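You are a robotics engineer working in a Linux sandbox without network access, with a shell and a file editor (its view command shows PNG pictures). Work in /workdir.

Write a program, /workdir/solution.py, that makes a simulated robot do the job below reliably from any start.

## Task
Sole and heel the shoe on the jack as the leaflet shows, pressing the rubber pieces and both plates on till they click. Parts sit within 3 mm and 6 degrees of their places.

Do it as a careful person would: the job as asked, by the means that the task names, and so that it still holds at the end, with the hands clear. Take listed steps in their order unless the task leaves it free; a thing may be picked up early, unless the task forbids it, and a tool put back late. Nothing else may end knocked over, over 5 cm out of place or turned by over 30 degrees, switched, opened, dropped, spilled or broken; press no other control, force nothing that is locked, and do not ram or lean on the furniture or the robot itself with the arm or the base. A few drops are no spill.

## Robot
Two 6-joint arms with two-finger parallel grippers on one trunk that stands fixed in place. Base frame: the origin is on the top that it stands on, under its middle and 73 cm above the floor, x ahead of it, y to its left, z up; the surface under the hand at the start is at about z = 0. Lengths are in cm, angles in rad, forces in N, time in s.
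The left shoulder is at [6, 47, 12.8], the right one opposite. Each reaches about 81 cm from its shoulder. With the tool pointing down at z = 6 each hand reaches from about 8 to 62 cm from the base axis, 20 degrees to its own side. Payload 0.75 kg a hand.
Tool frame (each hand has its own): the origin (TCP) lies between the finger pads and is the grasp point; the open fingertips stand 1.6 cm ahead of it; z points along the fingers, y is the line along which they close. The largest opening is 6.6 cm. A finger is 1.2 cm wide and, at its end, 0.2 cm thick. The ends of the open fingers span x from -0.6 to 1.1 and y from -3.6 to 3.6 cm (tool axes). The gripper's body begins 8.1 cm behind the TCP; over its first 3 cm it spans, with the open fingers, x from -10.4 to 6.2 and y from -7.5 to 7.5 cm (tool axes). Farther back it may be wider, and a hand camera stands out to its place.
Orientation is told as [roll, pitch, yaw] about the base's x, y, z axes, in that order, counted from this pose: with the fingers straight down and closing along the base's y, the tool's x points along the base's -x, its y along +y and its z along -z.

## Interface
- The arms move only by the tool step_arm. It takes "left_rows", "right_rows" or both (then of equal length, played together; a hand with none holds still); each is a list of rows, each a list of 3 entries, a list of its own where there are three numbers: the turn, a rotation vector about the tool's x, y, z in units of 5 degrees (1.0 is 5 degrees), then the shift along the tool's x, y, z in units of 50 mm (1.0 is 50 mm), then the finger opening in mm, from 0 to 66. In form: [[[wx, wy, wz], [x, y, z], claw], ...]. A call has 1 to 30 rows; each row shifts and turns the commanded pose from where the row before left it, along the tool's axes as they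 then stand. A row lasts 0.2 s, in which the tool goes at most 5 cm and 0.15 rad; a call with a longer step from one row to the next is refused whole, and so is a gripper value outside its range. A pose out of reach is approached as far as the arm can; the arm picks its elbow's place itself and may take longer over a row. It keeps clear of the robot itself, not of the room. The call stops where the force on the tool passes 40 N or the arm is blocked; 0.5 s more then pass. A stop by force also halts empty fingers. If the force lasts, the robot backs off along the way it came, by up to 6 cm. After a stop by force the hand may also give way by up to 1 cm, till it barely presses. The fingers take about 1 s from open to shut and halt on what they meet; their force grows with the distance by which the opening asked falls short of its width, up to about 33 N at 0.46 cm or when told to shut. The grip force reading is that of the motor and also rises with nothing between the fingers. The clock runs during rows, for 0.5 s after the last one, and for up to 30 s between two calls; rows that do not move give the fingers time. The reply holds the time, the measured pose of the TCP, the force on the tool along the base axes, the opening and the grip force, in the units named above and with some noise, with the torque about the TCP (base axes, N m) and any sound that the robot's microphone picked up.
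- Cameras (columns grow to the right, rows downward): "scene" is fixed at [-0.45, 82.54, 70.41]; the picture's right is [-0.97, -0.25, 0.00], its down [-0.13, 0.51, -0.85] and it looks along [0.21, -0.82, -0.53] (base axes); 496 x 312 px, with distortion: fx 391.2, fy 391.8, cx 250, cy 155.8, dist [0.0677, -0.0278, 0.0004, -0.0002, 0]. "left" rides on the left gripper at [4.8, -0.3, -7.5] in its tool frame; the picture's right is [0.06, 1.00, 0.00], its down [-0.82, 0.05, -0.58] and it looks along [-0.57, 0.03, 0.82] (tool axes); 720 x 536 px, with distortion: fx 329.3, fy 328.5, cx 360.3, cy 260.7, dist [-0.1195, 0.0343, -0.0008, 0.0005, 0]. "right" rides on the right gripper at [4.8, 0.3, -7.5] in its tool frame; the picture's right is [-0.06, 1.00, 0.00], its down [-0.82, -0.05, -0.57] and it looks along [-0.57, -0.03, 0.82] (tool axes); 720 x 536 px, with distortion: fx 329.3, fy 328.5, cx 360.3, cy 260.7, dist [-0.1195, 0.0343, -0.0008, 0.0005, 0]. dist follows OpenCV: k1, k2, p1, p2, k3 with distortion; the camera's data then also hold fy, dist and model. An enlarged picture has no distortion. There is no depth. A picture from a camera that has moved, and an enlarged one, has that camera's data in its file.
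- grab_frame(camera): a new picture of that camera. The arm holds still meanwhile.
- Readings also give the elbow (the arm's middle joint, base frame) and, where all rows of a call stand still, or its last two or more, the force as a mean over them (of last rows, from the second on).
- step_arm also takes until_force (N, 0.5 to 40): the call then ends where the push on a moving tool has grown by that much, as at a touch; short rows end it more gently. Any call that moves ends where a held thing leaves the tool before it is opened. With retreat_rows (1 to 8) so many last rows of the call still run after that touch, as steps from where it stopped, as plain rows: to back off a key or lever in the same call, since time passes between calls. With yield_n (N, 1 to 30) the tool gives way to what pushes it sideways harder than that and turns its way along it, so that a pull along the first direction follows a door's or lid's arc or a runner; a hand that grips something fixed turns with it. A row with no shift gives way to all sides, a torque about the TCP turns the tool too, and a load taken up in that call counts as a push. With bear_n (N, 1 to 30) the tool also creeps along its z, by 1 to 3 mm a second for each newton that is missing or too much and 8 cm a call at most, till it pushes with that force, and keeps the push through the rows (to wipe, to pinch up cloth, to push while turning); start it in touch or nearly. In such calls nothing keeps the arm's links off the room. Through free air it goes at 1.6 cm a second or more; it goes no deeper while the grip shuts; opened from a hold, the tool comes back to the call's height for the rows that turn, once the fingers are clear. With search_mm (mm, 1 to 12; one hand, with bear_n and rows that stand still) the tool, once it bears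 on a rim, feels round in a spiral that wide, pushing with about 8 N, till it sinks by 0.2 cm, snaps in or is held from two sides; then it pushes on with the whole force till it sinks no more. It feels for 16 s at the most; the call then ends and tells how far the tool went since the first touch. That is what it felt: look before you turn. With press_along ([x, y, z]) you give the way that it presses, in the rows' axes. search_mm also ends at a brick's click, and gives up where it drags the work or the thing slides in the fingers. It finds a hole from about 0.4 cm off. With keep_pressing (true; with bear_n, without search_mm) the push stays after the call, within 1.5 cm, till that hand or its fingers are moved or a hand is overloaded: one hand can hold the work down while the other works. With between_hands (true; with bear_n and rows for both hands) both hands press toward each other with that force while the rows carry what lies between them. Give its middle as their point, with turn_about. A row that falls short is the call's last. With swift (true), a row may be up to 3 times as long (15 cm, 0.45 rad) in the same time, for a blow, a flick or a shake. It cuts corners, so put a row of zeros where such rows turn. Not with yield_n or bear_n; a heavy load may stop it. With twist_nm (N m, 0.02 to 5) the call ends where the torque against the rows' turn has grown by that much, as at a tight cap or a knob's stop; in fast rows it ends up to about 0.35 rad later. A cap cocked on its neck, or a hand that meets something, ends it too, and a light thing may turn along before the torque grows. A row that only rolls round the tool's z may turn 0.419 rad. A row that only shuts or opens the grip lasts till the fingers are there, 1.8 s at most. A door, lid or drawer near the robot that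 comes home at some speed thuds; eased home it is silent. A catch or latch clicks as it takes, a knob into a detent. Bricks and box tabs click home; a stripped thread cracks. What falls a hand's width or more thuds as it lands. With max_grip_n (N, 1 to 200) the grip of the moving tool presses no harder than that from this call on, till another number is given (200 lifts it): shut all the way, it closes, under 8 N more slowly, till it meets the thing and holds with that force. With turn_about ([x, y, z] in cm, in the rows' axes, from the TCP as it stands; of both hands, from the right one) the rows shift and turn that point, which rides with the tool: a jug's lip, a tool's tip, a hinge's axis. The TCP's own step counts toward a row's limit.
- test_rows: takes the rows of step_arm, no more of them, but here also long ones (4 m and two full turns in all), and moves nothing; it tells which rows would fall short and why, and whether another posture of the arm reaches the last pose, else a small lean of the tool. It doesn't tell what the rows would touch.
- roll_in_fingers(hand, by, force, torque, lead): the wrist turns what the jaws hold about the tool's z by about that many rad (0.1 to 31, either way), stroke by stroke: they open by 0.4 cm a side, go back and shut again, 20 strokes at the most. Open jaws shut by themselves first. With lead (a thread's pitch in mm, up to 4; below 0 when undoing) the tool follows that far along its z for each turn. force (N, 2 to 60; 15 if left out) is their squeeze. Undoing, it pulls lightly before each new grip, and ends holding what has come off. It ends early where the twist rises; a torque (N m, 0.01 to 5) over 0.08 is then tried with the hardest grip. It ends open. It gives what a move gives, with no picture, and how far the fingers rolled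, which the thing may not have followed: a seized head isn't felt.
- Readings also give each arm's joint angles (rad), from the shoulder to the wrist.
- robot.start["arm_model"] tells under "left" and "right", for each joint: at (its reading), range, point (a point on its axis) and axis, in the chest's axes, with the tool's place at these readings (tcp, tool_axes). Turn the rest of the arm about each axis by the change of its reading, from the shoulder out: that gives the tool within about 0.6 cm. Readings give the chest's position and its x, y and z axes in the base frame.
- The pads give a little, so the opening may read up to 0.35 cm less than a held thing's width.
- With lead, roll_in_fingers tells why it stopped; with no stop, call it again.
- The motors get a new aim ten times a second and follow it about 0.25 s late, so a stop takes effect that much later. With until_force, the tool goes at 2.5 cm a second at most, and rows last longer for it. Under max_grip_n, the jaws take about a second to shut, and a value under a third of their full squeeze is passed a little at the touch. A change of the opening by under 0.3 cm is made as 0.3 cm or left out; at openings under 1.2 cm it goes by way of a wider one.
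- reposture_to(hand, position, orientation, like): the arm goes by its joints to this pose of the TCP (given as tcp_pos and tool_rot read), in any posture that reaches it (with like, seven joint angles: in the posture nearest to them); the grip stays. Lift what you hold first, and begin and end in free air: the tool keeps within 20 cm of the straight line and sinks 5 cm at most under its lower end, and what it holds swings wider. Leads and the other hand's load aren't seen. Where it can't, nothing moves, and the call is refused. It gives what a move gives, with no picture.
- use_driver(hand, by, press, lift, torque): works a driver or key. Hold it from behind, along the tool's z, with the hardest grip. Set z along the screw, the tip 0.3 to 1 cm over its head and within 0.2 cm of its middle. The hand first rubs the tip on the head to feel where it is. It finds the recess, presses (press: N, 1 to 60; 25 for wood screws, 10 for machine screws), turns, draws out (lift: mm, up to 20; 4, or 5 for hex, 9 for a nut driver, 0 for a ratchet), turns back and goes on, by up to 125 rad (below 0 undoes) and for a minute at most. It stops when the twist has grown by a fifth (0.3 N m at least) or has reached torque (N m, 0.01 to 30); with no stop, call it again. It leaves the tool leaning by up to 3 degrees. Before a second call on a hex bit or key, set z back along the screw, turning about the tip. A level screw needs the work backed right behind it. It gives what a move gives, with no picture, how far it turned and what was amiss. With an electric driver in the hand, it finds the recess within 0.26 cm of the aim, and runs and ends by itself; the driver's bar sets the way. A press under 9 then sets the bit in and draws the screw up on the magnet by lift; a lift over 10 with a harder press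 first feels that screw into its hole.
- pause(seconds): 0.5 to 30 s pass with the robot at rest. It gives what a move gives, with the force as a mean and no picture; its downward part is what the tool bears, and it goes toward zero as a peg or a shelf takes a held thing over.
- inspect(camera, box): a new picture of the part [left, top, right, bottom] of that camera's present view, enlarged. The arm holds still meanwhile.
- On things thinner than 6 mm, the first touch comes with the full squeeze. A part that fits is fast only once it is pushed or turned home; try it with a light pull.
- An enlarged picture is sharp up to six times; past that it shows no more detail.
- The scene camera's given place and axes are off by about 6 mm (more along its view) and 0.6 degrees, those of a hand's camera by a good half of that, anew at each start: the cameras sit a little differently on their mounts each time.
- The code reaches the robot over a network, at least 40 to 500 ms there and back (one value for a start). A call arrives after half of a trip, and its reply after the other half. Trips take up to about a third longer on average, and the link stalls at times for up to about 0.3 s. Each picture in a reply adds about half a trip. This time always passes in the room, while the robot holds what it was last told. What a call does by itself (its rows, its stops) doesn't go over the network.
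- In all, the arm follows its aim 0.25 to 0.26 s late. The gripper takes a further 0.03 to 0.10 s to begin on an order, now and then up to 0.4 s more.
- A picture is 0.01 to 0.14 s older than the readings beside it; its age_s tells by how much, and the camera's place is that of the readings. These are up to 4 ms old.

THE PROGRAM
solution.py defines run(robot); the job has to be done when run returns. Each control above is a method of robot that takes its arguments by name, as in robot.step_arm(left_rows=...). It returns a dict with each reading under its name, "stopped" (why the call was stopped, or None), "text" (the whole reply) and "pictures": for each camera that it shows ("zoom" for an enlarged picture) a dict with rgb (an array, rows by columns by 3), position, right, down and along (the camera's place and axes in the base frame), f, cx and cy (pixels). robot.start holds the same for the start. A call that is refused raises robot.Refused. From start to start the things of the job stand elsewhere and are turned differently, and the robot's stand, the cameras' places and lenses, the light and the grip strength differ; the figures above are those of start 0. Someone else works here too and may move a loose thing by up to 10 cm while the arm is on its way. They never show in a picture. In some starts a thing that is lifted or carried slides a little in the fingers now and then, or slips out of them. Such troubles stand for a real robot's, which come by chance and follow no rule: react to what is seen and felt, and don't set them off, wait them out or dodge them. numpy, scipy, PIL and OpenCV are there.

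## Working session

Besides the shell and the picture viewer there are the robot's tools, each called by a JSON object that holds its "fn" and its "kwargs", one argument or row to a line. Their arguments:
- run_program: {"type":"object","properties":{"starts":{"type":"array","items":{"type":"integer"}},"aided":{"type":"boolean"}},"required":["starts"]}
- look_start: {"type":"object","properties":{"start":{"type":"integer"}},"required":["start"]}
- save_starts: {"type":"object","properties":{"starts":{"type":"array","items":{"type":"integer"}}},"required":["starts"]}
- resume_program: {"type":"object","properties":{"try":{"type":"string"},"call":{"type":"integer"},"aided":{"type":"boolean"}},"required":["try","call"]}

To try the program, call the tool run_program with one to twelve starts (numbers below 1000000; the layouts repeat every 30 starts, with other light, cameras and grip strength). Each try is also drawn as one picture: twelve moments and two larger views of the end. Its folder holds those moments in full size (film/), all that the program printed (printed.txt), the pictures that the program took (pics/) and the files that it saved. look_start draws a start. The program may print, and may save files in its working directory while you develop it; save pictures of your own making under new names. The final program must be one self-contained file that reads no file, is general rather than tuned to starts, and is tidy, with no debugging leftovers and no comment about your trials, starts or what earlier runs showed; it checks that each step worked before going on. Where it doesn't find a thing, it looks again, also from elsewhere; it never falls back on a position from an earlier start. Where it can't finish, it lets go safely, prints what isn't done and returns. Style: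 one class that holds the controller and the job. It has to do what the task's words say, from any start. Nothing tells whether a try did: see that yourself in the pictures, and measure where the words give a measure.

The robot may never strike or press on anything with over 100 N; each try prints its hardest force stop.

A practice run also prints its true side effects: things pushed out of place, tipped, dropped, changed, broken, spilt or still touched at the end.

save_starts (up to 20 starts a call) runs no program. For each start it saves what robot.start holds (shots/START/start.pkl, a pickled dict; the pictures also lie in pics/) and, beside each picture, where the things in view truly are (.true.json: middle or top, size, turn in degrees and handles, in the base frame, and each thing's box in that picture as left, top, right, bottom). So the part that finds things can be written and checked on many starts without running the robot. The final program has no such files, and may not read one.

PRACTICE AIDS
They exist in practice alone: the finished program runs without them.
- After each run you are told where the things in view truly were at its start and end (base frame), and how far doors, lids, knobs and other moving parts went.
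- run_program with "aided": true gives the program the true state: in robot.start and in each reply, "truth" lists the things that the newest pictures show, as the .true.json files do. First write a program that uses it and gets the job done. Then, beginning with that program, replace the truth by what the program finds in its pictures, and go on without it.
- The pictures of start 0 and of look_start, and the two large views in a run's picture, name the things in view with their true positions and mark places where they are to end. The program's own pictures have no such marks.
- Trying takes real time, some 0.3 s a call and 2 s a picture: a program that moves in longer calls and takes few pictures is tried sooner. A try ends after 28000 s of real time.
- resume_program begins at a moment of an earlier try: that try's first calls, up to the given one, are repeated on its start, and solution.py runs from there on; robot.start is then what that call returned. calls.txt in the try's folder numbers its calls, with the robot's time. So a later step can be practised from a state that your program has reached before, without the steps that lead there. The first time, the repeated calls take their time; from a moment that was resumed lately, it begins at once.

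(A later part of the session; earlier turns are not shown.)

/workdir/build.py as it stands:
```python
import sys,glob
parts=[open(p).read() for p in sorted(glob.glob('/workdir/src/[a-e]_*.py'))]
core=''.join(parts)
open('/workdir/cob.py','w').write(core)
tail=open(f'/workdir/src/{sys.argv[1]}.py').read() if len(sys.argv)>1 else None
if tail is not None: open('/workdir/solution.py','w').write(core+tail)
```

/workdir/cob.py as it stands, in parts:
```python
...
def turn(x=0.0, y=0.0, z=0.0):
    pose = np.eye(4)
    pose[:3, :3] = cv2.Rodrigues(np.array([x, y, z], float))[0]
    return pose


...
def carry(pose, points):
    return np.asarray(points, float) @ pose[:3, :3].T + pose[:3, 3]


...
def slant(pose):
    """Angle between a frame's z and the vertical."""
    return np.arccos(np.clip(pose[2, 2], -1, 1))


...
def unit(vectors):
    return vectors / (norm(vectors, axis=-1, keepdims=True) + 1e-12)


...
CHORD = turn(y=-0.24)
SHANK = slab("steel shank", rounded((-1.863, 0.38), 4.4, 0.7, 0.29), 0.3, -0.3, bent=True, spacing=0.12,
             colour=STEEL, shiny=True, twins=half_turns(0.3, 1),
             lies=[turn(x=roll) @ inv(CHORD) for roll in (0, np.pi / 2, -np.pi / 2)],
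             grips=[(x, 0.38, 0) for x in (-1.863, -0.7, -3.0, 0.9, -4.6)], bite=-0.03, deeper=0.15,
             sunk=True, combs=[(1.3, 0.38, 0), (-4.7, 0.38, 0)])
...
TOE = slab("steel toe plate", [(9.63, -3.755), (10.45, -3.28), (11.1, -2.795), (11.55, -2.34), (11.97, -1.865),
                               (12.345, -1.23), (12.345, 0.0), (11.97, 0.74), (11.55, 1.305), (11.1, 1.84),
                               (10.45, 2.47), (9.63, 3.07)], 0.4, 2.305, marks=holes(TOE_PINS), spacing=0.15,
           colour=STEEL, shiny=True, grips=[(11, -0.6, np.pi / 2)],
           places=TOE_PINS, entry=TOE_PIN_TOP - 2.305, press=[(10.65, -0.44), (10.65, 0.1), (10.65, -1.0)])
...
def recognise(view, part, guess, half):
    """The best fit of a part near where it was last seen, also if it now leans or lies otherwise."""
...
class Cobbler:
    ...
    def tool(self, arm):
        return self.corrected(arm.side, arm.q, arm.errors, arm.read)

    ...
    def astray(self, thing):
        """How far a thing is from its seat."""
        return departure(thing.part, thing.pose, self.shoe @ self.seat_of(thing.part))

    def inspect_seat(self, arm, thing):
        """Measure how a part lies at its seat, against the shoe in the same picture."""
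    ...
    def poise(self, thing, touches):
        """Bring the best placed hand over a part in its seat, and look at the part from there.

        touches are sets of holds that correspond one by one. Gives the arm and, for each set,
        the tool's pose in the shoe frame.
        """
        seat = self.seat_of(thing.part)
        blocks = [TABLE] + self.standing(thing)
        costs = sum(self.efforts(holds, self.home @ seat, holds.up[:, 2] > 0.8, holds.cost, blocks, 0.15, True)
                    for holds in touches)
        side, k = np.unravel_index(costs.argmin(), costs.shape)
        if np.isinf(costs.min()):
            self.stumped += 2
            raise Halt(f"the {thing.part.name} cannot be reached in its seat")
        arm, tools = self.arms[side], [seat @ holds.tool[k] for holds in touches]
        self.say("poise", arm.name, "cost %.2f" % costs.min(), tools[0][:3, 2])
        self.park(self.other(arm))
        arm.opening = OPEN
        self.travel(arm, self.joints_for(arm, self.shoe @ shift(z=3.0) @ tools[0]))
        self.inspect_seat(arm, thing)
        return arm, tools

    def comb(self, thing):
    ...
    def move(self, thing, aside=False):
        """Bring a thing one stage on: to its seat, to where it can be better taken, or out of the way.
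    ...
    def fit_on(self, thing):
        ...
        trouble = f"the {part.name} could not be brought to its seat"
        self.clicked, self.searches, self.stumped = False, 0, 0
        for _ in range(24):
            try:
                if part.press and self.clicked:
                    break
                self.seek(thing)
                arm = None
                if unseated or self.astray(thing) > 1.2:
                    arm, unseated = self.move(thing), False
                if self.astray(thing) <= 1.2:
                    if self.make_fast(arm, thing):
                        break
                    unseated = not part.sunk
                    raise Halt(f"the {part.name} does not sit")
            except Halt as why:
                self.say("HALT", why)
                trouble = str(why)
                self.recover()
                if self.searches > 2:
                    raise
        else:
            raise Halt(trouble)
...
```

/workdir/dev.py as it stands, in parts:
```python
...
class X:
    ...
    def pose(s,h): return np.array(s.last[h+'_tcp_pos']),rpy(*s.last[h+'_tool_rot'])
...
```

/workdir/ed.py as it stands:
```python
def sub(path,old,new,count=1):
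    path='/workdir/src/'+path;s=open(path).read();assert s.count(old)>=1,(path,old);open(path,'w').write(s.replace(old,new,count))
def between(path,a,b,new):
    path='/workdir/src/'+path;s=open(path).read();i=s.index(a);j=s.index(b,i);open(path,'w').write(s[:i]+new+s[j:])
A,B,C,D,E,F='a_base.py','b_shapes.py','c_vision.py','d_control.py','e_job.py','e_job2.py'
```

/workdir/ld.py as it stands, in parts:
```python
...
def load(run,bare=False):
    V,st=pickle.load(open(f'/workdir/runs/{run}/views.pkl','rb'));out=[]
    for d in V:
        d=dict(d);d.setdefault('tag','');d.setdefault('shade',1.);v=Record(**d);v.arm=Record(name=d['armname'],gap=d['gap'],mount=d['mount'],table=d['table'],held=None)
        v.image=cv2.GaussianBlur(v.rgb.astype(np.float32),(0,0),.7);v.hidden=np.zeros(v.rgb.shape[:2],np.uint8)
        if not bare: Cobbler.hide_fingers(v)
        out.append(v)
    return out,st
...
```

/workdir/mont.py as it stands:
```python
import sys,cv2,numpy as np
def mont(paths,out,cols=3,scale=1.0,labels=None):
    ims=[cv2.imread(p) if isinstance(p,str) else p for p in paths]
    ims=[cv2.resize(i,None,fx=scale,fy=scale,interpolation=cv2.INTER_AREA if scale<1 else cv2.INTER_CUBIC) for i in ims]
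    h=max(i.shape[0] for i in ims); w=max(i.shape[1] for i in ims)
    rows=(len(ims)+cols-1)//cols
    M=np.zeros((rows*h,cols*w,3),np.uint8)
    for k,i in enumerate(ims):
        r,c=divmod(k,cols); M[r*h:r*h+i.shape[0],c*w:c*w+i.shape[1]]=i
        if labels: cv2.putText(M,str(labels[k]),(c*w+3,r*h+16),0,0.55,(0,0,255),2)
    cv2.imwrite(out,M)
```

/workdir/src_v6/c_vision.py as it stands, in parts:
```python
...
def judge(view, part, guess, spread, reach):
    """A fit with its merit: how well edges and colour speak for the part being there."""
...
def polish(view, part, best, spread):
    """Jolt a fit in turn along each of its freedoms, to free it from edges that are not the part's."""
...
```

```bash
cd /workdir; sed -n '/^def judge/,$p' src/c_vision.py | head -230; grep -n "CHORD" src/*.py | cut -c1-200; grep -n "def rise" -A8 src/*.py; cat sv.py ld.py
```

```text
def judge(view, part, guess, spread, reach):
    """A fit with its merit: how well edges and colour speak for the part being there."""
    if part is SHANK and abs(guess[2, 1]) > 0.62:
        # On its side the shank can only stand upright.
        guess = guess @ turn(*CHORD[:3, 0] * np.arctan((guess @ CHORD)[2, 2] / guess[2, 1]))
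    result = fit(view, part, guess, spread, reach)
    inner = upper_face(part, result.pose)
    shown = in_sight(view, inner)
    colour = np.median(likeness(view, part, pixels_at(view.image, project(view, inner))[shown, 0])) if shown.any() else 0
    result.colour = colour
    result.merit = result.support * colour**0.3 * min(1.0, 0.4 + 0.75 * result.seen) * (result.seen > 0.3)
    return result


def search(view, part, planes, half, count=4, lies=None):
    """Fits of a part, at any yaw, on some planes; the best comes first."""
    yaws = np.arange(0, 2 * np.pi, 0.09)
    guesses = [pose for lie in lies or part.lies for pose in sweep(view, part, planes, half, yaws, count, lie)]
    results = [judge(view, part, guess, [0.12] * 3 + [0.8] * 3, 0.3 + 0.06 * part.size) for guess in guesses]
    return sorted(results, key=lambda result: -result.merit)


def search_by_holes(view, part, plane):
    """Fits of a part wherever two dark spots lie as far apart as its holes: on white, little else of it may show."""
    radius = int(0.55 * view.f / norm(plane[:3, 3] - view.pose[:3, 3])) + 1
    ring = cv2.circle(np.zeros((2 * radius + 1,) * 2, np.uint8), (radius, radius), radius, 1)
    grey = view.image.sum(axis=2)
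    spots = (grey < 0.7 * cv2.erode(grey, ring)) & (view.hidden == 0)
    places = (cv2.connectedComponentsWithStats(spots.astype(np.uint8))[3][1:] - view.centre) / view.f
    rays = np.c_[places, np.ones(len(places))] @ view.pose[:3, :3].T
    points = view.pose[:3, 3] + rays * (plane[2, 3] - view.pose[2, 3]) / np.minimum(rays[:, 2:], -0.1)

    def frame(a, b):
        return shift(*(a + b) / 2) @ turn(z=np.arctan2(*(b - a)[1::-1]))

    own = carry(inv(part.seat), part.places) + [0, 0, part.thick]
        if abs(norm(a - b) - norm(own[0] - own[1])) < 0.25:
            result = judge(view, part, frame(a, b) @ inv(frame(*own)), [0.03] * 3 + [0.15] * 3, 0.2)
            result.merit = (0.6 + 0.4 * result.support) * min(result.colour / 0.15, 1)
            yield result


def borne_out(views, model, pose):
    """How well some pictures together bear out a model near a pose."""
    fits = [fit(view, model, pose, [0.01, 0.01, 0.03, 0.3, 0.3, 0.2], 0.5) for view in views]
    return sum(one.support * one.seen for one in fits) / (0.3 + sum(one.seen for one in fits))


def boards_in(views):
    """The poses of the two boards, as far as some pictures of the table show them."""
    found = [(shift(z=-result.pose[2, 3]) @ upright(result.pose), result.colour) for view in views
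             for result in search(view, BOARD, [shift(*view.spot)], (22, 22), 6) if result.merit > 0.3]
    rated = [(borne_out(views, BOARD, pose) * colour**0.1, pose) for pose, colour in found if abs(pose[1, 3]) < 56]
    boards = []
    for merit, pose in sorted(rated, key=lambda entry: -entry[0]):
        if merit > 0.38 and all(norm(pose[:3, 3] - board[:3, 3]) > 17.5 for board in boards):
            boards.append(pose)
    return boards[:2]


def finger_model(opening):
    points = np.vstack([np.linspace(start, end, count + 2)[1:-1] for start, end, count in FINGER_EDGES])
    along = np.vstack([np.tile(unit(np.subtract(end, start)), (count, 1)) for start, end, count in FINGER_EDGES])
    return sketch(both_fingers(points, opening), both_fingers(along, 0))


def find_fingers(view, tool, opening):
    """Where the fingers are in a picture, as a fit of the tool frame."""
    model = finger_model(opening)
    span = int(0.16 * view.f)
    maps = [np.pad(layer, 400) for layer in direction_maps(view.image, 2.0, 6 * view.faint)]
    fits = []
    for ahead in np.arange(-1.5, 1.6, 0.25):
        guess = shift(*ahead * view.pose[:3, 2]) @ tool
        place = project(view, carry(guess, model.marks))
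        way = project(view, carry(guess, model.marks + 0.01 * model.marks_along)) - place
        kinds = np.round(np.arctan2(way[:, 1], way[:, 0]) * 12 / np.pi + 6).astype(int) % 12
        score = best_shifts(maps, place + 400 - span, kinds, np.ones(len(kinds)), np.array([2 * span + 1] * 2))
        aside = (np.array(cv2.minMaxLoc(score)[3]) - span) / view.f * (9.5 + ahead)
        fits.append(fit(view, model, shift(*view.pose[:3, :2] @ aside) @ guess, [0.008] * 3 + [0.4] * 3, 0.3))
    return max(fits, key=lambda result: result.support)


def polish(view, part, best, spread):
    """Jolt a fit in turn along each of its freedoms, to free it from edges that are not the part's."""
    for _ in range(4):
        middle = best.pose[:3, 3]
        ray, axes = middle - view.pose[:3, 3], best.pose[:3, :3].T
        jolts = [np.r_[0, 0, 0, way] for way in (0.1 * part.size * axes[0], 0.2 * axes[1], 0.04 * ray)]
        jolts += [np.r_[0.15 * axis, 0, 0, 0] for axis in axes[:2]]
        if edge_on(part, best.pose[2]):
            jolts += [np.r_[0, 0, 0, 0.15 * axes[2]], np.r_[0.04 * axes[1], 0, 0, 0], np.r_[0, 0, 0, 0.08 * ray]]
        tried = [judge(view, part, twisted(best.pose, sign * jolt, middle), spread, 0.15 + 0.04 * part.size)
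                 for jolt in jolts for sign in (1, -1)]
        before, best = best, max(tried + [best], key=lambda result: result.merit)
        if best.merit < before.merit + 0.02:
            break
    return best


def peg_contrast(view, part, pose):
    """How much darker both pegs of a part that lies on its face are than the plain beside them; nan if hidden."""
    patch = np.array([(x, y, 0) for x, y in itertools.product(np.linspace(-0.28, 0.28, 15), repeat=2)])
    contrasts = []
    for peg in part.feet * [1, 1, 0.4]:
        patches = [carry(pose, patch + peg + [0, aside, 0]) for aside in (0, -0.85 * np.copysign(1, peg[1]))]
        dark, plain = (np.quantile(pixels_at(view.image, project(view, points)).sum(axis=2), 0.03) for points in patches)
        contrasts.append(np.log((plain + 9) / (dark + 9)) if in_sight(view, np.vstack(patches)).all() else np.nan)
    return np.min(contrasts)


def recognise(view, part, guess, half):
    """The best fit of a part near where it was last seen, also if it now leans or lies otherwise."""
    def credit(result):
        turned_over = part is TOE and result.pose[2, 2] * guess[2, 2] < 0
        return result.merit * np.exp(min(carry(result.pose, part.rim)[:, 2].min() + 0.4, 0)) - 0.04 * turned_over

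    spread, place = [0.12] * 3 + [0.6] * 3, shift(*guess[:2, 3], max(guess[2, 3], 0.2))
    guesses = [guess] + sweep(view, part, [guess], (half, half), np.arange(-0.2, 0.21, 0.08), 3)
    guesses += [pose @ turn(z=np.pi) for pose in guesses if part is PAD]
    results = [judge(view, part, pose, spread, 0.3 + 0.06 * part.size) for pose in guesses]
    level = [shift(z=z) @ place for z in (0, -1.2, -2.4, 1.5) if place[2, 3] + z > -0.4]
    leaning = [place @ turn(lean * np.cos(way), lean * np.sin(way)) for lean, step in ((0.3, 1.05), (0.65, 0.7))
               for way in np.arange(0, 6.2, step)]
    flip = half_turns(part.thick, 0)[1]
    for planes in (level, leaning, None):
        rivals = [max(results, key=credit)]
        rivals += [judge(view, part, rivals[0].pose @ flip, spread, 0.4)] if part is TOE else []
        best = max(rivals + [polish(view, part, rival, spread) for rival in rivals], key=credit)
        if credit(best) > 0.66 and best.support > 0.75 or planes is None:
            break
        results = [best] + search(view, part, planes, (half, half), 5)
    if part.pegs:
        upward, downward = sorted((best.pose, best.pose @ flip), key=slant)
        contrast = peg_contrast(view, part, downward)
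        best.pose = downward if contrast > 0.22 or np.isnan(contrast) and guess[2, 2] < 0 else upward
    return best


def absorb(thing, view, result):
    """Take a fit as a thing's pose, bettered by what earlier views told unless it has moved since."""
    pose, middle = result.pose, result.pose[:3, 3]
    ray = middle - view.pose[:3, 3]
    doubt = inv(result.information / 10 + np.diag([20.0] * 3 + [1.0] * 3)) + np.diag([0.012**2] * 3 + [0.0] * 3)
    doubt[3:, 3:] += np.outer(ray, ray) * (0.02 if thing.part.shiny else 0.012) ** 2
    if thing.view is not None:
        earlier = min((thing.pose @ twin for twin in thing.part.twins), key=lambda other: norm(other - pose))
        miss = twist_between(pose, earlier, middle)
        moved = min(norm(view.q - thing.view.q), 2.0) if view.arm is thing.view.arm else 2.0
        both = inv(doubt + thing.doubt + np.diag([(0.002 + 0.003 * moved) ** 2] * 3 + [(0.015 + 0.12 * moved) ** 2] * 3))
        if miss @ both @ miss < 30:
            pose, doubt = twisted(pose, doubt @ both @ miss, middle), doubt - doubt @ both @ doubt
    thing.pose, thing.doubt, thing.view, thing.sure = pose, doubt, view, True


def as_felt(view, pose, higher):
    """A pose put right by a height that was felt; a picture errs mostly along its line of sight."""
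    ray = unit(pose[:3, 3] - view.pose[:3, 3])
    way = ray * ray[2] + [0, 0, 0.1]
    return shift(*way * higher / way[2]) @ pose
src/b_shapes.py:228:CHORD = turn(y=-0.24)
src/b_shapes.py:231:             lies=[turn(x=roll) @ inv(CHORD) for roll in (0, np.pi / 2, -np.pi / 2)],
src/c_vision.py:55:    return part is SHANK and abs(eye[1]) > 1.6 * abs(eye[:3] @ CHORD[:3, 2])
src/c_vision.py:118:        prior[:3, :3] += np.outer(*[(guess @ CHORD)[:3, 0] / 0.02] * 2)
src/c_vision.py:243:        guess = guess @ turn(*CHORD[:3, 0] * np.arctan((guess @ CHORD)[2, 2] / guess[2, 1]))
src/b_shapes.py:18:def rise(x):
src/b_shapes.py-19-    """Height of the bare shoe over its heel seat."""
src/b_shapes.py-20-    return np.interp(x, [-5.24, -3.975, 0.25, 1.52], [0.0, 0.185, 1.62, 1.805])
src/b_shapes.py-21-
src/b_shapes.py-22-
src/b_shapes.py-23-def sole_outline(end=12.5):
src/b_shapes.py-24-    x = np.r_[STATIONS[STATIONS < end], end]
src/b_shapes.py-25-    return np.vstack([np.c_[x, np.interp(x, STATIONS, INNER_SIDE)],
src/b_shapes.py-26-                      np.c_[x, np.interp(x, STATIONS, OUTER_SIDE)][::-1]])
"""sv.py run n n n ... : montage of views with the believed poses"""
from ld import *
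from mont import mont
import sys
def show(v,dots=True):
    im=bgr(v)
    if dots:
        A=sketch(pieces=[(SHOE,SHOE.seat)] if not v.placed else [(LEAFLET_ORDER[k],m) for k,m in v.placed[:1]+v.placed[1:][-1:]]);draw(im,v,A,v.shoe,(0,255,0))
        if v.held: draw(im,v,P[v.held[0]],v.tool@v.held[1],(0,0,255))
        for p,m in zip(LEAFLET_ORDER,v.things):
            if m is not None and m[2,3]<10 and carry(inv(v.pose),m[:3,3])[2]>2: draw(im,v,p,m,(255,0,0))
        for u in project(v,carry(v.tool,finger_model(v.gap).marks)): cv2.circle(im,tuple(int(x) for x in u),1,(0,255,255),-1)
    return im
if __name__=='__main__':
    V,st=load(sys.argv[1]);N=sys.argv[2:]
    mont([show(V[int(n.rstrip('r'))],not n.endswith('r')) for n in N],'v/a.png',2 if len(N)<5 else 3,1 if len(N)<5 else .85,N)
import pickle,cv2,numpy as np,glob
from cob import *
np.set_printoptions(precision=3,suppress=True,linewidth=200)
def load(run,bare=False):
    V,st=pickle.load(open(f'/workdir/runs/{run}/views.pkl','rb'));out=[]
    for d in V:
        d=dict(d);d.setdefault('tag','');d.setdefault('shade',1.);v=Record(**d);v.arm=Record(name=d['armname'],gap=d['gap'],mount=d['mount'],table=d['table'],held=None)
        v.image=cv2.GaussianBlur(v.rgb.astype(np.float32),(0,0),.7);v.hidden=np.zeros(v.rgb.shape[:2],np.uint8)
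        if not bare: Cobbler.hide_fingers(v)
        out.append(v)
    return out,st
def bgr(v): return v.rgb[:,:,::-1].copy()
def draw(im,v,part,pose,col=(0,0,255),s=1,off=(0,0)):
    p,_,_=edges(part,carry(inv(pose),v.pose[:3,3]),v.f)
    for u in (project(v,carry(pose,p))-off+.5)*s-.5: cv2.circle(im,tuple(int(x) for x in np.round(np.clip(u,-1e4,1e4)*8)),6,col,-1,cv2.LINE_AA,3)
    return im
def crop(v,part,pose,size=400,margin=1.25,dots=True,more=()):
    u=project(v,carry(pose,part.rim));c=(u.min(0)+u.max(0))/2;h=np.ptp(u,axis=0).max()/2*margin+6;s=size/2/h
    im=cv2.warpAffine(bgr(v),np.array([[s,0,-(c[0]-h)*s+s/2-.5],[0,s,-(c[1]-h)*s+s/2-.5]]),(size,size),flags=cv2.INTER_CUBIC)
    if dots:
        draw(im,v,part,pose,(0,0,255),s,c-h)
        for p2,q in more: draw(im,v,p2,q,(0,255,0),s,c-h)
    return im
def rectify(v,plane,half,scale):
    size=(int(2*half[0]*scale),int(2*half[1]*scale))
    sheet=plane@shift(-half[0],half[1],0)@np.diag([1/scale,-1/scale,1,1])
    warp=np.array([[v.f,0,v.centre[0]],[0,v.f,v.centre[1]],[0,0,1]])@(inv(v.pose)@sheet)[:3,[0,1,3]]
    return cv2.warpPerspective(bgr(v),warp,size,flags=cv2.INTER_CUBIC|cv2.WARP_INVERSE_MAP)
def grid(im,half,scale,step=1,col=(0,200,0)):
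    o=im.copy()
    for x in np.arange(-50,50,step):
        u=int(round((x+half[0])*scale));cv2.line(o,(u,0),(u,9999),col,1);cv2.putText(im,'%g'%x,(u+1,10),0,.35,(0,0,255));cv2.putText(o,'%g'%x,(u+1,10),0,.35,(0,0,255))
        u=int(round((half[1]-x)*scale));cv2.line(o,(0,u),(9999,u),col,1);cv2.putText(im,'%g'%x,(0,u-1),0,.35,(0,0,255));cv2.putText(o,'%g'%x,(0,u-1),0,.35,(0,0,255))
    return cv2.addWeighted(im,.6,o,.4,0)
def table(v):
    X=np.array([(x,y,0) for x in range(8,50,2) for y in range(-56,58,2)],float)
    return np.median(tone(pixels_at(v.image,project(v,X[in_sight(v,X)]))[:,0]),0)
def load15(run):
    V,st=load(run);tr={(t['name'],tuple(t['centre'])):t for v in V for t in v.truth or []}
    d=st['shoe'][:3,3]-[*[t for t in tr.values() if t['name']=='lasted shoe'][0]['centre'][:2],13.35]
    for v in V: v.table=np.median([table(w) for w in V if w.tag=='survey' and w.arm.name==v.arm.name],0)
    return V,d
P={p.name:p for p in LEAFLET_ORDER[::-1]}
```

```bash
cd /workdir; python sv.py 045_start144 16 17 18 20 22 25
```

```text
(no output)
```

View /workdir/v/a.png

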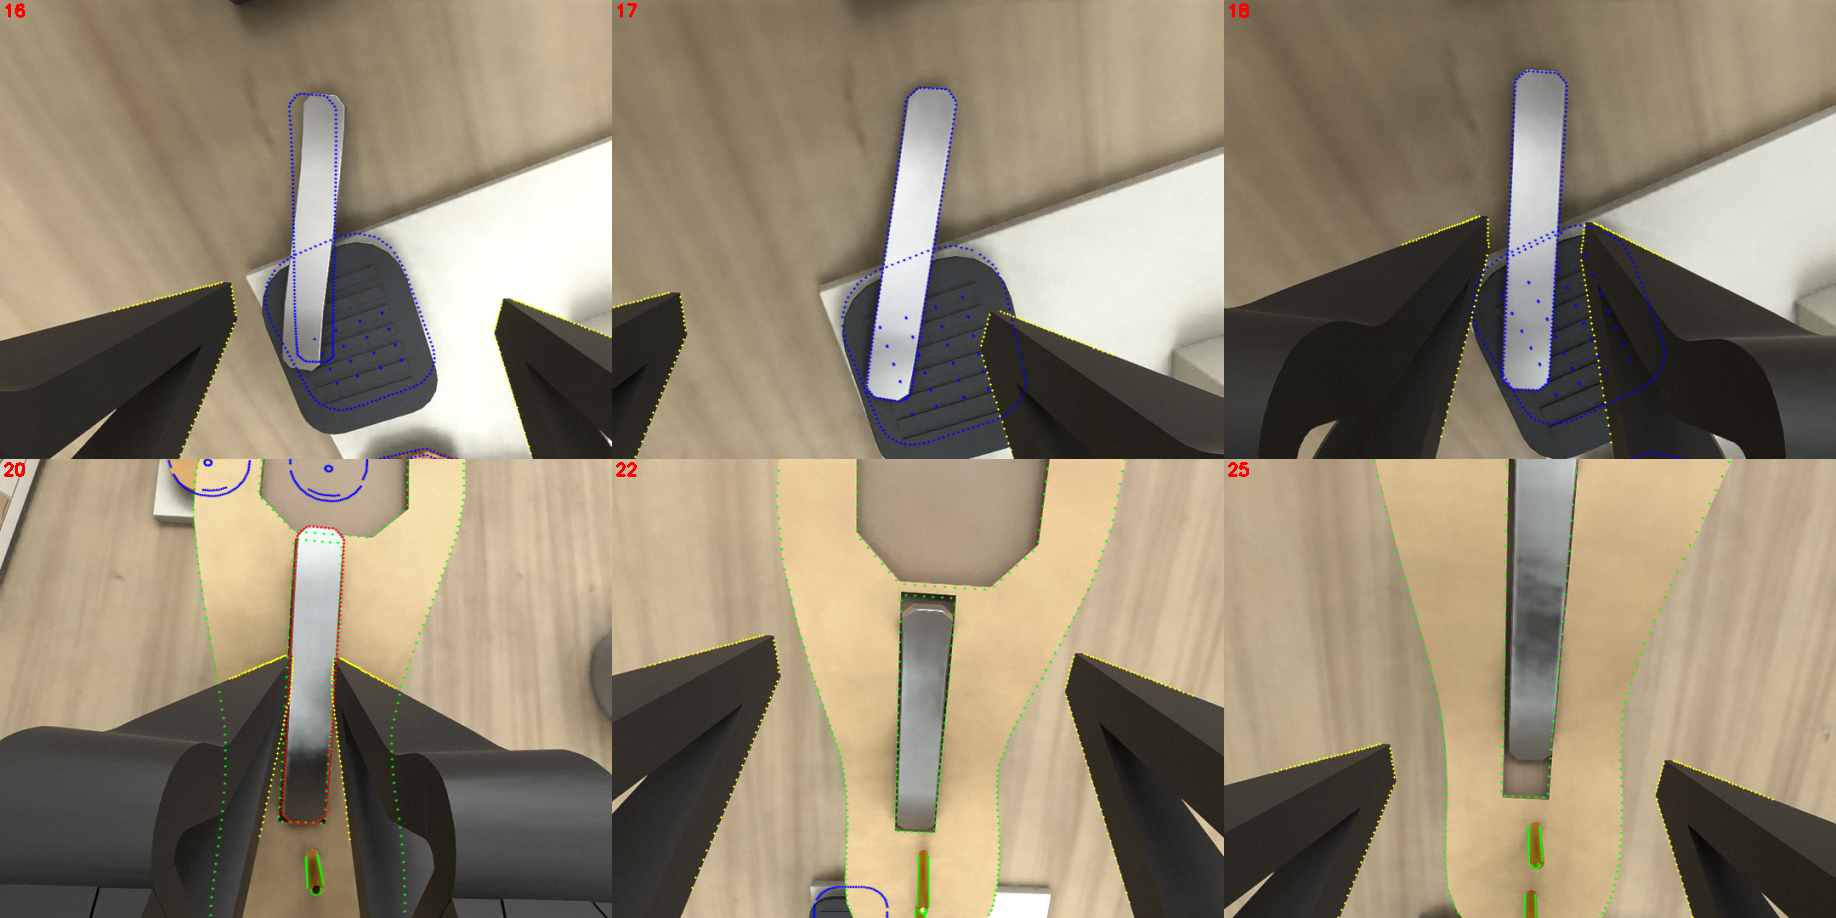

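```bash
cd /workdir; cat > t5.py <<'E'
from ld import *
import sys,re
from multiprocessing import Pool
REV=CHORD@turn(z=np.pi)@inv(CHORD)
def one(run):
    V,st=load(run);L=open(f'runs/{run}/log.txt').read();out=[f'== {run}']
    seg=L.split('steel shank\n',1)[1].split('cork filler\n')[0] if 'CHECKPOINT' in L else ''
    for kind,n in re.findall(r'\] (examine|hold|seat) (\d+)',seg)[:8]:
        n=int(n);v=V[n]
        nxt=V[n+1]
        if kind=='examine':
            g=nxt.things[0] if nxt.things[0] is not None and not nxt.held else v.things[0]
            if g is None: continue
            sp=[0.12]*3+[0.6]*3
            r=[polish(v,SHANK,judge(v,SHANK,g@m,sp,.5),sp) for m in (np.eye(4),REV)]
        elif kind=='hold':
            g=v.tool@v.held[1];sp=[0.1]*3+[0.3]*3
            r=[polish(v,SHANK,judge(v,SHANK,g@m,sp,.3),sp) for m in (np.eye(4),REV)]
        else:
            g=v.shoe@SHANK.seat;sp=[0.05]*3+[0.25]*3
            r=[polish(v,SHANK,judge(v,SHANK,g@m,sp,.3),sp) for m in (np.eye(4),REV)]
        eye=unit(carry(inv(g@CHORD),v.pose[:3,3]))
        out.append(f'{kind} {n} eye_y {eye[1]:.2f} '+' | '.join('sup %.2f mer %.2f slope %.0f'%(x.support,x.merit,np.degrees(np.arcsin((x.pose@CHORD@m)[2,0]))) for x,m in zip(r,(np.eye(4),turn(z=np.pi)))))
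    return '\n'.join(out)
with Pool(2) as p:
    for o in p.imap(one,sys.argv[1:]): print(o,flush=True)
E
time python t5.py 045_start144 045_start135 045_start127 045_start146 044_start130 044_start137 2>&1 | cut -c1-150; sed -n '/^def fit(/,/^def /p' src/c_vision.py
```

```text
== 045_start144
examine 16 eye_y 0.34 sup 0.94 mer 0.90 slope 21 | sup 0.60 mer 0.57 slope 22
examine 17 eye_y 0.03 sup 0.82 mer 0.80 slope -16 | sup 0.75 mer 0.73 slope -19
examine 18 eye_y 0.00 sup 0.78 mer 0.76 slope -18 | sup 0.75 mer 0.74 slope -21
hold 19 eye_y 0.01 sup 0.79 mer 0.71 slope 11 | sup 0.83 mer 0.77 slope -1
hold 20 eye_y 0.02 sup 0.80 mer 0.76 slope 7 | sup 0.85 mer 0.80 slope 7
hold 21 eye_y 0.02 sup 0.87 mer 0.84 slope 17 | sup 0.88 mer 0.84 slope 12
seat 22 eye_y 0.01 sup 0.80 mer 0.78 slope 13 | sup 0.83 mer 0.80 slope 16
seat 23 eye_y -0.00 sup 0.75 mer 0.61 slope 11 | sup 0.89 mer 0.75 slope 17
== 045_start135
examine 16 eye_y -0.32 sup 0.92 mer 0.91 slope 6 | sup 0.67 mer 0.67 slope -4
examine 17 eye_y 0.06 sup 0.83 mer 0.80 slope 3 | sup 0.78 mer 0.76 slope 0
examine 18 eye_y 0.03 sup 0.85 mer 0.80 slope 4 | sup 0.80 mer 0.77 slope 3
hold 19 eye_y 0.04 sup 0.86 mer 0.78 slope 16 | sup 0.78 mer 0.73 slope 14
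hold 20 eye_y 0.04 sup 0.86 mer 0.76 slope 13 | sup 0.80 mer 0.71 slope 11
seat 21 eye_y 0.02 sup 0.79 mer 0.77 slope 19 | sup 0.70 mer 0.69 slope 14
seat 22 eye_y 0.05 sup 0.83 mer 0.62 slope 14 | sup 0.90 mer 0.72 slope 22
== 045_start127
examine 16 eye_y 0.23 sup 0.94 mer 0.93 slope 2 | sup 0.71 mer 0.70 slope 2
examine 17 eye_y -0.09 sup 0.89 mer 0.88 slope 4 | sup 0.81 mer 0.80 slope 6
examine 18 eye_y -0.05 sup 0.90 mer 0.86 slope 1 | sup 0.72 mer 0.68 slope -2
hold 19 eye_y -0.05 sup 0.89 mer 0.81 slope 15 | sup 0.78 mer 0.73 slope 13
hold 20 eye_y -0.04 sup 0.90 mer 0.83 slope 13 | sup 0.75 mer 0.67 slope 8
seat 21 eye_y -0.04 sup 0.96 mer 0.79 slope 13 | sup 0.82 mer 0.67 slope 5
seat 22 eye_y -0.02 sup 0.94 mer 0.92 slope 16 | sup 0.84 mer 0.82 slope 14
== 045_start146
examine 17 eye_y -0.12 sup 0.88 mer 0.87 slope 4 | sup 0.76 mer 0.75 slope 1
examine 18 eye_y 0.27 sup 0.88 mer 0.86 slope 7 | sup 0.63 mer 0.62 slope 3
examine 19 eye_y 0.02 sup 0.83 mer 0.78 slope 4 | sup 0.79 mer 0.75 slope 3
hold 20 eye_y 0.03 sup 0.83 mer 0.67 slope 12 | sup 0.75 mer 0.64 slope 11
hold 21 eye_y 0.03 sup 0.85 mer 0.68 slope 12 | sup 0.82 mer 0.68 slope 12
seat 22 eye_y 0.02 sup 0.98 mer 0.95 slope 10 | sup 0.81 mer 0.79 slope 6
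seat 23 eye_y 0.00 sup 0.87 mer 0.73 slope 17 | sup 0.84 mer 0.77 slope 21
== 044_start130
examine 17 eye_y -0.26 sup 0.91 mer 0.91 slope -1 | sup 0.60 mer 0.60 slope -8
examine 18 eye_y 0.15 sup 0.81 mer 0.77 slope -0 | sup 0.71 mer 0.67 slope -12
examine 19 eye_y -0.00 sup 0.85 mer 0.81 slope -2 | sup 0.70 mer 0.68 slope -5
hold 20 eye_y -0.00 sup 0.87 mer 0.71 slope 16 | sup 0.76 mer 0.66 slope 9
hold 21 eye_y -0.00 sup 0.83 mer 0.71 slope 13 | sup 0.76 mer 0.66 slope 11
seat 22 eye_y -0.01 sup 0.97 mer 0.95 slope 10 | sup 0.85 mer 0.83 slope 8
seat 23 eye_y -0.00 sup 0.82 mer 0.68 slope 15 | sup 0.86 mer 0.75 slope 21
== 044_start137
examine 16 eye_y -0.32 sup 0.85 mer 0.81 slope -0 | sup 0.63 mer 0.61 slope -6
examine 17 eye_y -0.21 sup 0.73 mer 0.71 slope -2 | sup 0.82 mer 0.79 slope -8
examine 18 eye_y 0.23 sup 0.88 mer 0.69 slope 2 | sup 0.55 mer 0.42 slope 0
examine 19 eye_y -0.07 sup 0.86 mer 0.71 slope 3 | sup 0.79 mer 0.66 slope 1
examine 20 eye_y -0.00 sup 0.81 mer 0.68 slope 3 | sup 0.73 mer 0.61 slope 0
hold 21 eye_y -0.00 sup 0.85 mer 0.76 slope 14 | sup 0.72 mer 0.64 slope 14
hold 22 eye_y -0.00 sup 0.80 mer 0.62 slope 13 | sup 0.70 mer 0.54 slope 14
seat 23 eye_y -0.00 sup 0.95 mer 0.75 slope 14 | sup 0.82 mer 0.64 slope 18
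def fit(view, part, guess, spread, reach):
    """Pull a part's edges onto those of the picture.

    spread is how far off the guess may be (a twist), reach how far away in cm edges are sought.
    The result tells the pose, how well the picture fixes it, the share of the edges in sight
    and the share of those that the picture bears out.
    """
    pose, prior = guess, np.diag(1 / np.square(spread))
    if edge_on(part, carry(inv(guess), view.pose[:3, 3])):
        prior[:3, :3] += np.outer(*[(guess @ CHORD)[:3, 0] / 0.02] * 2)
    scale = view.f / max(norm(guess[:3, 3] - view.pose[:3, 3]), 5.0)
    finest = max(2.0, 0.04 * scale)
    widest = np.clip(reach * scale, finest, 30.0)
    for width in np.r_[widest, np.geomspace(widest, finest, 7), finest]:
        points, along, weight = edges(part, carry(inv(pose), view.pose[:3, 3]), view.f)
        points, along = carry(pose, points), along @ pose[:3, :3].T
        visible = in_sight(view, points)
        normal, distance, strength = nearest_edges(view, points, along, width)
        local = carry(inv(view.pose), points)
        depth = np.maximum(local[:, 2:], 0.5)
        pull = np.c_[normal, -(normal * local[:, :2] / depth).sum(axis=1)] * view.f / depth @ view.pose[:3, :3].T
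        rows = np.c_[np.cross(points - pose[:3, 3], pull), pull]
        trust = visible * weight * np.minimum(strength / (3 * view.faint), 1) / (1 + (distance / (0.3 * width)) ** 2)
        trust /= (0.5 * width) ** 2
        information = rows.T @ (rows * trust[:, None])
        drawn = twist_between(pose, guess, pose[:3, 3])
        step = np.linalg.solve(information + prior, rows.T @ (trust * distance) + prior @ drawn)
        pose = twisted(pose, step, pose[:3, 3])
    borne = (strength > 0) * np.exp(-np.square(distance / (0.5 * finest)))
    seen = (weight * visible).sum()
    return Record(pose=pose, information=information, seen=seen / weight.sum(),
                  support=(weight * visible * borne).sum() / max(seen, 1.0))


def direction_maps(image, blur, faint):
real	0m26.529s
user	0m44.454s
sys	0m3.375s
```

```bash
cd /workdir; grep -vE "route|settle|take command" runs/045_start143/log.txt | awk -F'[][ ]+' '$2>=470 && $2<=522' | cut -c1-150 | grep -vE " press [0-2]"; grep -l "does not sit" runs/0[34]*/log.txt | while read f; do echo $f $(grep "HALT.*does not sit" $f | sed 's/.*HALT//' | sort | uniq -c | tr '\n' ';'); done; echo; for f in runs/04[1-5]*/log.txt; do grep -E "CHECKPOINT|lies|heard" $f | awk '/CHECKPOINT/{p=$6" "$7} /lies/{l=$0} /heard/{if(l!="")print p, l; l=""}' ; done | sed 's/\[[0-9]* t=[0-9]* r=[0-9]*\]//' | grep -E "^(rubber|brass|steel toe)" | awk '{gsub(/[][]/," ");print $1,$2,sqrt($7*$7+$8*$8),$6,$11}' | sort -k3 -g | tail -6
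```

```text
[470 t=834 r=1289]       lower [-0.001  0.001  0.003  0.105 -0.051  0.045] [-0.1  0.6  2.8]
[470 t=834 r=1289] at part ground 1.22 [-0.001  0.001  0.003  0.111  0.032  0.169] [-0.1  0.6  2.8]
[471 t=835 r=1291] gripped 4.74 5.38 [-0.003 -0.005 -0.001  0.083 -0.056  0.106] [-0.6  2.2  3.7]
   [473 t=844.3] step_arm ['stopped in row 24 (left hand): the held thing left the tool; the commanded pose is now the measured one']
[473 t=844 r=1307] HALT the rubber grip pad has slipped out
[481 t=858 r=1322] on shoe 99 merit 0.85 colour 0.90 [-0.132 -0.021  0.489]
[481 t=858 r=1323] poise right cost 0.29 [ 0. -0. -1.]
[483 t=862 r=1328] seat 100 rubber grip pad sup 0.81 merit 0.76 colour 0.83
[483 t=862 r=1328] shoe 100 sup 0.72 seen 0.67 [-0.001 -0.    -0.009 -0.036  0.037 -0.01 ]
[483 t=862 r=1328]    lies [ 0.007  0.001 -0.     0.009  0.118  0.401] astray 0.44
   [491 t=876.4] step_arm ['stopped in row 10 (right hand): the force on the tool passed its limit at 40 N (the readings are from after the stop); the
   [504 t=898.1] step_arm ['stopped in row 11 (right hand): the force on the tool passed its limit at 40 N (the readings are from after the stop); the
[504 t=898 r=1434] press 3.000000000000001 [ 0.077 -0.043 -0.003  0.158  0.664  0.531] [-2.9 -3.9 -0.3]
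   [515 t=915.2] step_arm ['stopped in row 10 (right hand): the force on the tool passed its limit at 40 N (the readings are from after the stop); the
[518 t=918 r=1483] seat 101 rubber grip pad sup 0.20 merit 0.19 colour 0.90
[518 t=918 r=1483] HALT the rubber grip pad is not in its seat
runs/035_start48/log.txt 1 the tan heel lift does not sit;
runs/045_start144/log.txt 7 the leather outsole does not sit; 1 the steel shank does not sit;

steel toe 0.132639 -0.002 0.37
rubber heel 0.135366 -0.001 0.19
steel toe 0.144368 0.008 0.30
steel toe 0.147363 0.004 0.46
steel toe 0.157433 -0.001 0.39
rubber heel 0.165315 -0.004 0.21
```

```bash
cd /workdir; cat > e2.py <<'E'
from ed import *
sub(C,'''        turned_over = part is TOE and result.pose[2, 2] * guess[2, 2] < 0
        return result.merit * np.exp(min(carry(result.pose, part.rim)[:, 2].min() + 0.4, 0)) - 0.04 * turned_over
''','''        # The toe plate's two faces look much alike, and the shank's bend shows only from the side.
        doubt = 0.04 * (part is TOE and result.pose[2, 2] * guess[2, 2] < 0)
        doubt += 0.13 * (part is SHANK and result.pose[:3, 1] @ guess[:3, 1] < 0)
        return result.merit * np.exp(min(carry(result.pose, part.rim)[:, 2].min() + 0.4, 0)) - doubt
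''')
sub(C,'''    for planes in (level, leaning, None):
        rivals = [max(results, key=credit)]
        rivals += [judge(view, part, rivals[0].pose @ flip, spread, 0.4)] if part is TOE else []
''','''    mistakes = [flip] if part is TOE else [CHORD @ turn(z=np.pi) @ inv(CHORD)] if part is SHANK else []
    for planes in (level, leaning, None):
        rivals = [max(results, key=credit)]
        rivals += [judge(view, part, rivals[0].pose @ mistake, spread, 0.4) for mistake in mistakes]
''')
sub(F,'''        self.inspect_seat(arm, thing)
        return free == len(tools)
''','''        self.inspect_seat(arm, thing)
        return free == len(tools) and norm((thing.pose - self.shoe @ part.seat)[:2, 3]) < 0.6
''')
sub(F,'''                if unseated or self.astray(thing) > 1.2:
                    arm, unseated = self.move(thing), False
''','''                if unseated or self.astray(thing) > 1.2:
                    # A sunk part may give no hold, and is then combed once more.
                    unseated &= not part.sunk
                    arm, unseated = self.move(thing), False
''')
sub(F,'''                    unseated = not part.sunk
''','''                    unseated = True
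''')
E
PYTHONPATH=. python e2.py; python build.py x_first; cat > t6.py <<'E'
from ld import *
import sys,re
from multiprocessing import Pool
REV=CHORD@turn(z=np.pi)@inv(CHORD)
def one(run):
    V,st=load(run);L=open(f'runs/{run}/log.txt').read();out=[f'== {run}']
    seg=L.split('steel shank\n',1)[1].split('cork filler\n')[0]
    N=[int(n) for n in re.findall(r'\] examine (\d+)',seg)][:3]
    for m in (np.eye(4),REV):
        g0=V[N[0]].things[0];g=g0@m;row=[]
        for k,n in enumerate(N):
            v=V[n];r=recognise(v,SHANK,g,1.0 if k else 2.5);g=r.pose
            row.append('%s %.2f sl %.0f'%('same' if g[:3,1]@g0[:3,1]>0 else 'REV',r.merit,np.degrees(slant(g))))
        out.append(' | '.join(row))
    return '\n'.join(out)
with Pool(2) as p:
    for o in p.imap(one,sys.argv[1:]): print(o,flush=True)
E
time python t6.py 045_start144 045_start135 045_start127 045_start146 045_start143 045_start126 044_start130 044_start137 044_start139 041_start93 041_start104 041_start110 2>&1 | cut -c1-150
```

```text
== 045_start144
same 0.90 sl 16 | same 0.73 sl 19 | same 0.74 sl 19
same 0.90 sl 16 | same 0.73 sl 19 | same 0.74 sl 19
== 045_start135
same 0.91 sl 11 | same 0.80 sl 11 | same 0.81 sl 11
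same 0.91 sl 11 | same 0.80 sl 11 | same 0.82 sl 10
== 045_start127
same 0.93 sl 12 | same 0.88 sl 10 | same 0.86 sl 13
same 0.93 sl 12 | same 0.88 sl 10 | same 0.86 sl 13
== 045_start146
same 0.87 sl 10 | same 0.86 sl 8 | same 0.78 sl 10
REV 0.75 sl 14 | same 0.86 sl 8 | same 0.78 sl 10
== 045_start143
same 0.95 sl 16 | same 0.74 sl 14 | same 0.77 sl 15
same 0.94 sl 16 | same 0.74 sl 14 | same 0.77 sl 15
== 045_start126
same 0.87 sl 12 | same 0.80 sl 10 | same 0.59 sl 11
same 0.87 sl 11 | same 0.80 sl 10 | same 0.59 sl 11
== 044_start130
same 0.91 sl 15 | same 0.76 sl 15 | same 0.81 sl 16
same 0.91 sl 15 | same 0.76 sl 15 | same 0.81 sl 16
== 044_start137
same 0.81 sl 16 | same 0.71 sl 18 | same 0.69 sl 12
same 0.81 sl 16 | same 0.71 sl 18 | same 0.69 sl 12
== 044_start139
same 0.80 sl 15 | same 0.60 sl 14 | same 0.77 sl 17
REV 0.73 sl 11 | same 0.60 sl 14 | same 0.77 sl 17
== 041_start93
same 0.60 sl 10 | REV 0.76 sl 9 | REV 0.77 sl 11
REV 0.58 sl 17 | REV 0.48 sl 16 | REV 0.49 sl 25
== 041_start104
same 0.83 sl 19 | same 0.78 sl 16 | same 0.75 sl 17
REV 0.86 sl 7 | same 0.78 sl 16 | same 0.75 sl 17
== 041_start110
same 0.81 sl 8 | same 0.70 sl 6 | same 0.66 sl 11
REV 0.76 sl 18 | REV 0.69 sl 22 | REV 0.62 sl 17
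real	1m23.181s
user	2m25.423s
sys	0m3.732s
```

```bash
cd /workdir; python t5.py 041_start93 041_start110 041_start104 044_start139 2>&1 | grep -vE "^(seat)" | cut -c1-150; grep -E "examine|plan|assign steel sh" runs/041_start93/log.txt | head -7 | cut -c1-150;  grep -E "examine|plan|assign steel sh" runs/041_start110/log.txt | head -6 | cut -c1-150; python sv.py 041_start93 $(grep -E "examine" runs/041_start93/log.txt | head -3 | awk '{print $5"r"}')
```

```text
== 041_start93
examine 17 eye_y 0.09 sup 0.57 mer 0.56 slope -1 | sup 0.53 mer 0.52 slope -3
examine 18 eye_y 0.38 sup 0.49 mer 0.48 slope 7 | sup 0.44 mer 0.43 slope -4
examine 19 eye_y -0.02 sup 0.46 mer 0.41 slope 5 | sup 0.51 mer 0.45 slope 9
hold 20 eye_y -0.02 sup 0.50 mer 0.38 slope 9 | sup 0.51 mer 0.40 slope 16
hold 21 eye_y -0.02 sup 0.86 mer 0.61 slope 14 | sup 0.72 mer 0.57 slope 14
== 041_start110
examine 16 eye_y 0.17 sup 0.82 mer 0.81 slope 7 | sup 0.76 mer 0.76 slope 3
examine 17 eye_y -0.14 sup 0.71 mer 0.70 slope 8 | sup 0.68 mer 0.67 slope 6
examine 18 eye_y -0.03 sup 0.76 mer 0.66 slope 3 | sup 0.71 mer 0.61 slope 3
hold 19 eye_y -0.03 sup 0.88 mer 0.80 slope 11 | sup 0.76 mer 0.69 slope 8
hold 20 eye_y -0.03 sup 0.88 mer 0.80 slope 13 | sup 0.76 mer 0.68 slope 11
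== 041_start104
examine 18 eye_y 0.05 sup 0.87 mer 0.85 slope 7 | sup 0.93 mer 0.92 slope -4
examine 19 eye_y 0.34 sup 0.89 mer 0.78 slope -2 | sup 0.63 mer 0.57 slope -11
examine 20 eye_y 0.04 sup 0.73 mer 0.70 slope 6 | sup 0.79 mer 0.77 slope -2
examine 21 eye_y -0.19 sup 0.91 mer 0.84 slope -3 | sup 0.69 mer 0.65 slope -10
examine 22 eye_y 0.15 sup 0.93 mer 0.74 slope -4 | sup 0.66 mer 0.53 slope -10
examine 23 eye_y 0.14 sup 0.95 mer 0.76 slope 3 | sup 0.70 mer 0.56 slope 2
examine 24 eye_y -0.17 sup 0.86 mer 0.82 slope 2 | sup 0.61 mer 0.59 slope 1
examine 25 eye_y -0.03 sup 0.83 mer 0.74 slope 2 | sup 0.59 mer 0.52 slope -0
== 044_start139
examine 16 eye_y -0.16 sup 0.86 mer 0.80 slope 1 | sup 0.80 mer 0.73 slope -4
examine 17 eye_y 0.29 sup 0.90 mer 0.60 slope 1 | sup 0.55 mer 0.37 slope 8
examine 18 eye_y 0.02 sup 0.89 mer 0.77 slope -3 | sup 0.77 mer 0.70 slope -5
hold 19 eye_y 0.02 sup 0.93 mer 0.69 slope 13 | sup 0.84 mer 0.64 slope 9
hold 20 eye_y 0.02 sup 0.91 mer 0.66 slope 11 | sup 0.85 mer 0.62 slope 10
[43 t=102 r=163] assign steel shank 0.61 [41.254 36.158  1.186] 16
[43 t=102 r=165] plan steel shank left cost 0.63 tilt 0 [ 0.01  -0.    -0.028] w 1.40 
[46 t=130 r=193] examine 17 steel shank merit 0.58 sup 0.60 seen 1.00 [43.302 35.479  0.331] slant 16.7
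[48 t=137 r=206] examine 18 steel shank merit 0.48 sup 0.49 seen 1.00 [42.846 35.269  1.373] slant 16.2
[50 t=145 r=223] examine 19 steel shank merit 0.48 sup 0.54 seen 1.00 [42.645 35.631  0.222] slant 20.3
[97 t=226 r=341] plan cork filler left cost 0.68 tilt 14 [ 0.266 -0.     0.219] w 4.79 
[99 t=233 r=350] examine 24 cork filler merit 0.88 sup 0.91 seen 1.00 [34.133 36.877  2.5  ] slant 31.9
[41 t=94 r=154] assign steel shank 0.63 [26.394 35.351  1.613] 17
[41 t=94 r=160] plan steel shank left cost 0.66 tilt 0 [ 0.01  -0.    -0.028] w 1.40 
[44 t=125 r=187] examine 16 steel shank merit 0.81 sup 0.82 seen 1.00 [26.59  35.198  0.503] slant 8.2
[46 t=127 r=196] examine 17 steel shank merit 0.70 sup 0.71 seen 1.00 [26.674 35.126  0.87 ] slant 6.1
[48 t=135 r=212] examine 18 steel shank merit 0.66 sup 0.76 seen 1.00 [26.61  35.102  0.674] slant 10.7
[88 t=197 r=306] plan cork filler left cost 0.67 tilt 14 [ 0.266 -0.     0.219] w 4.79 
```

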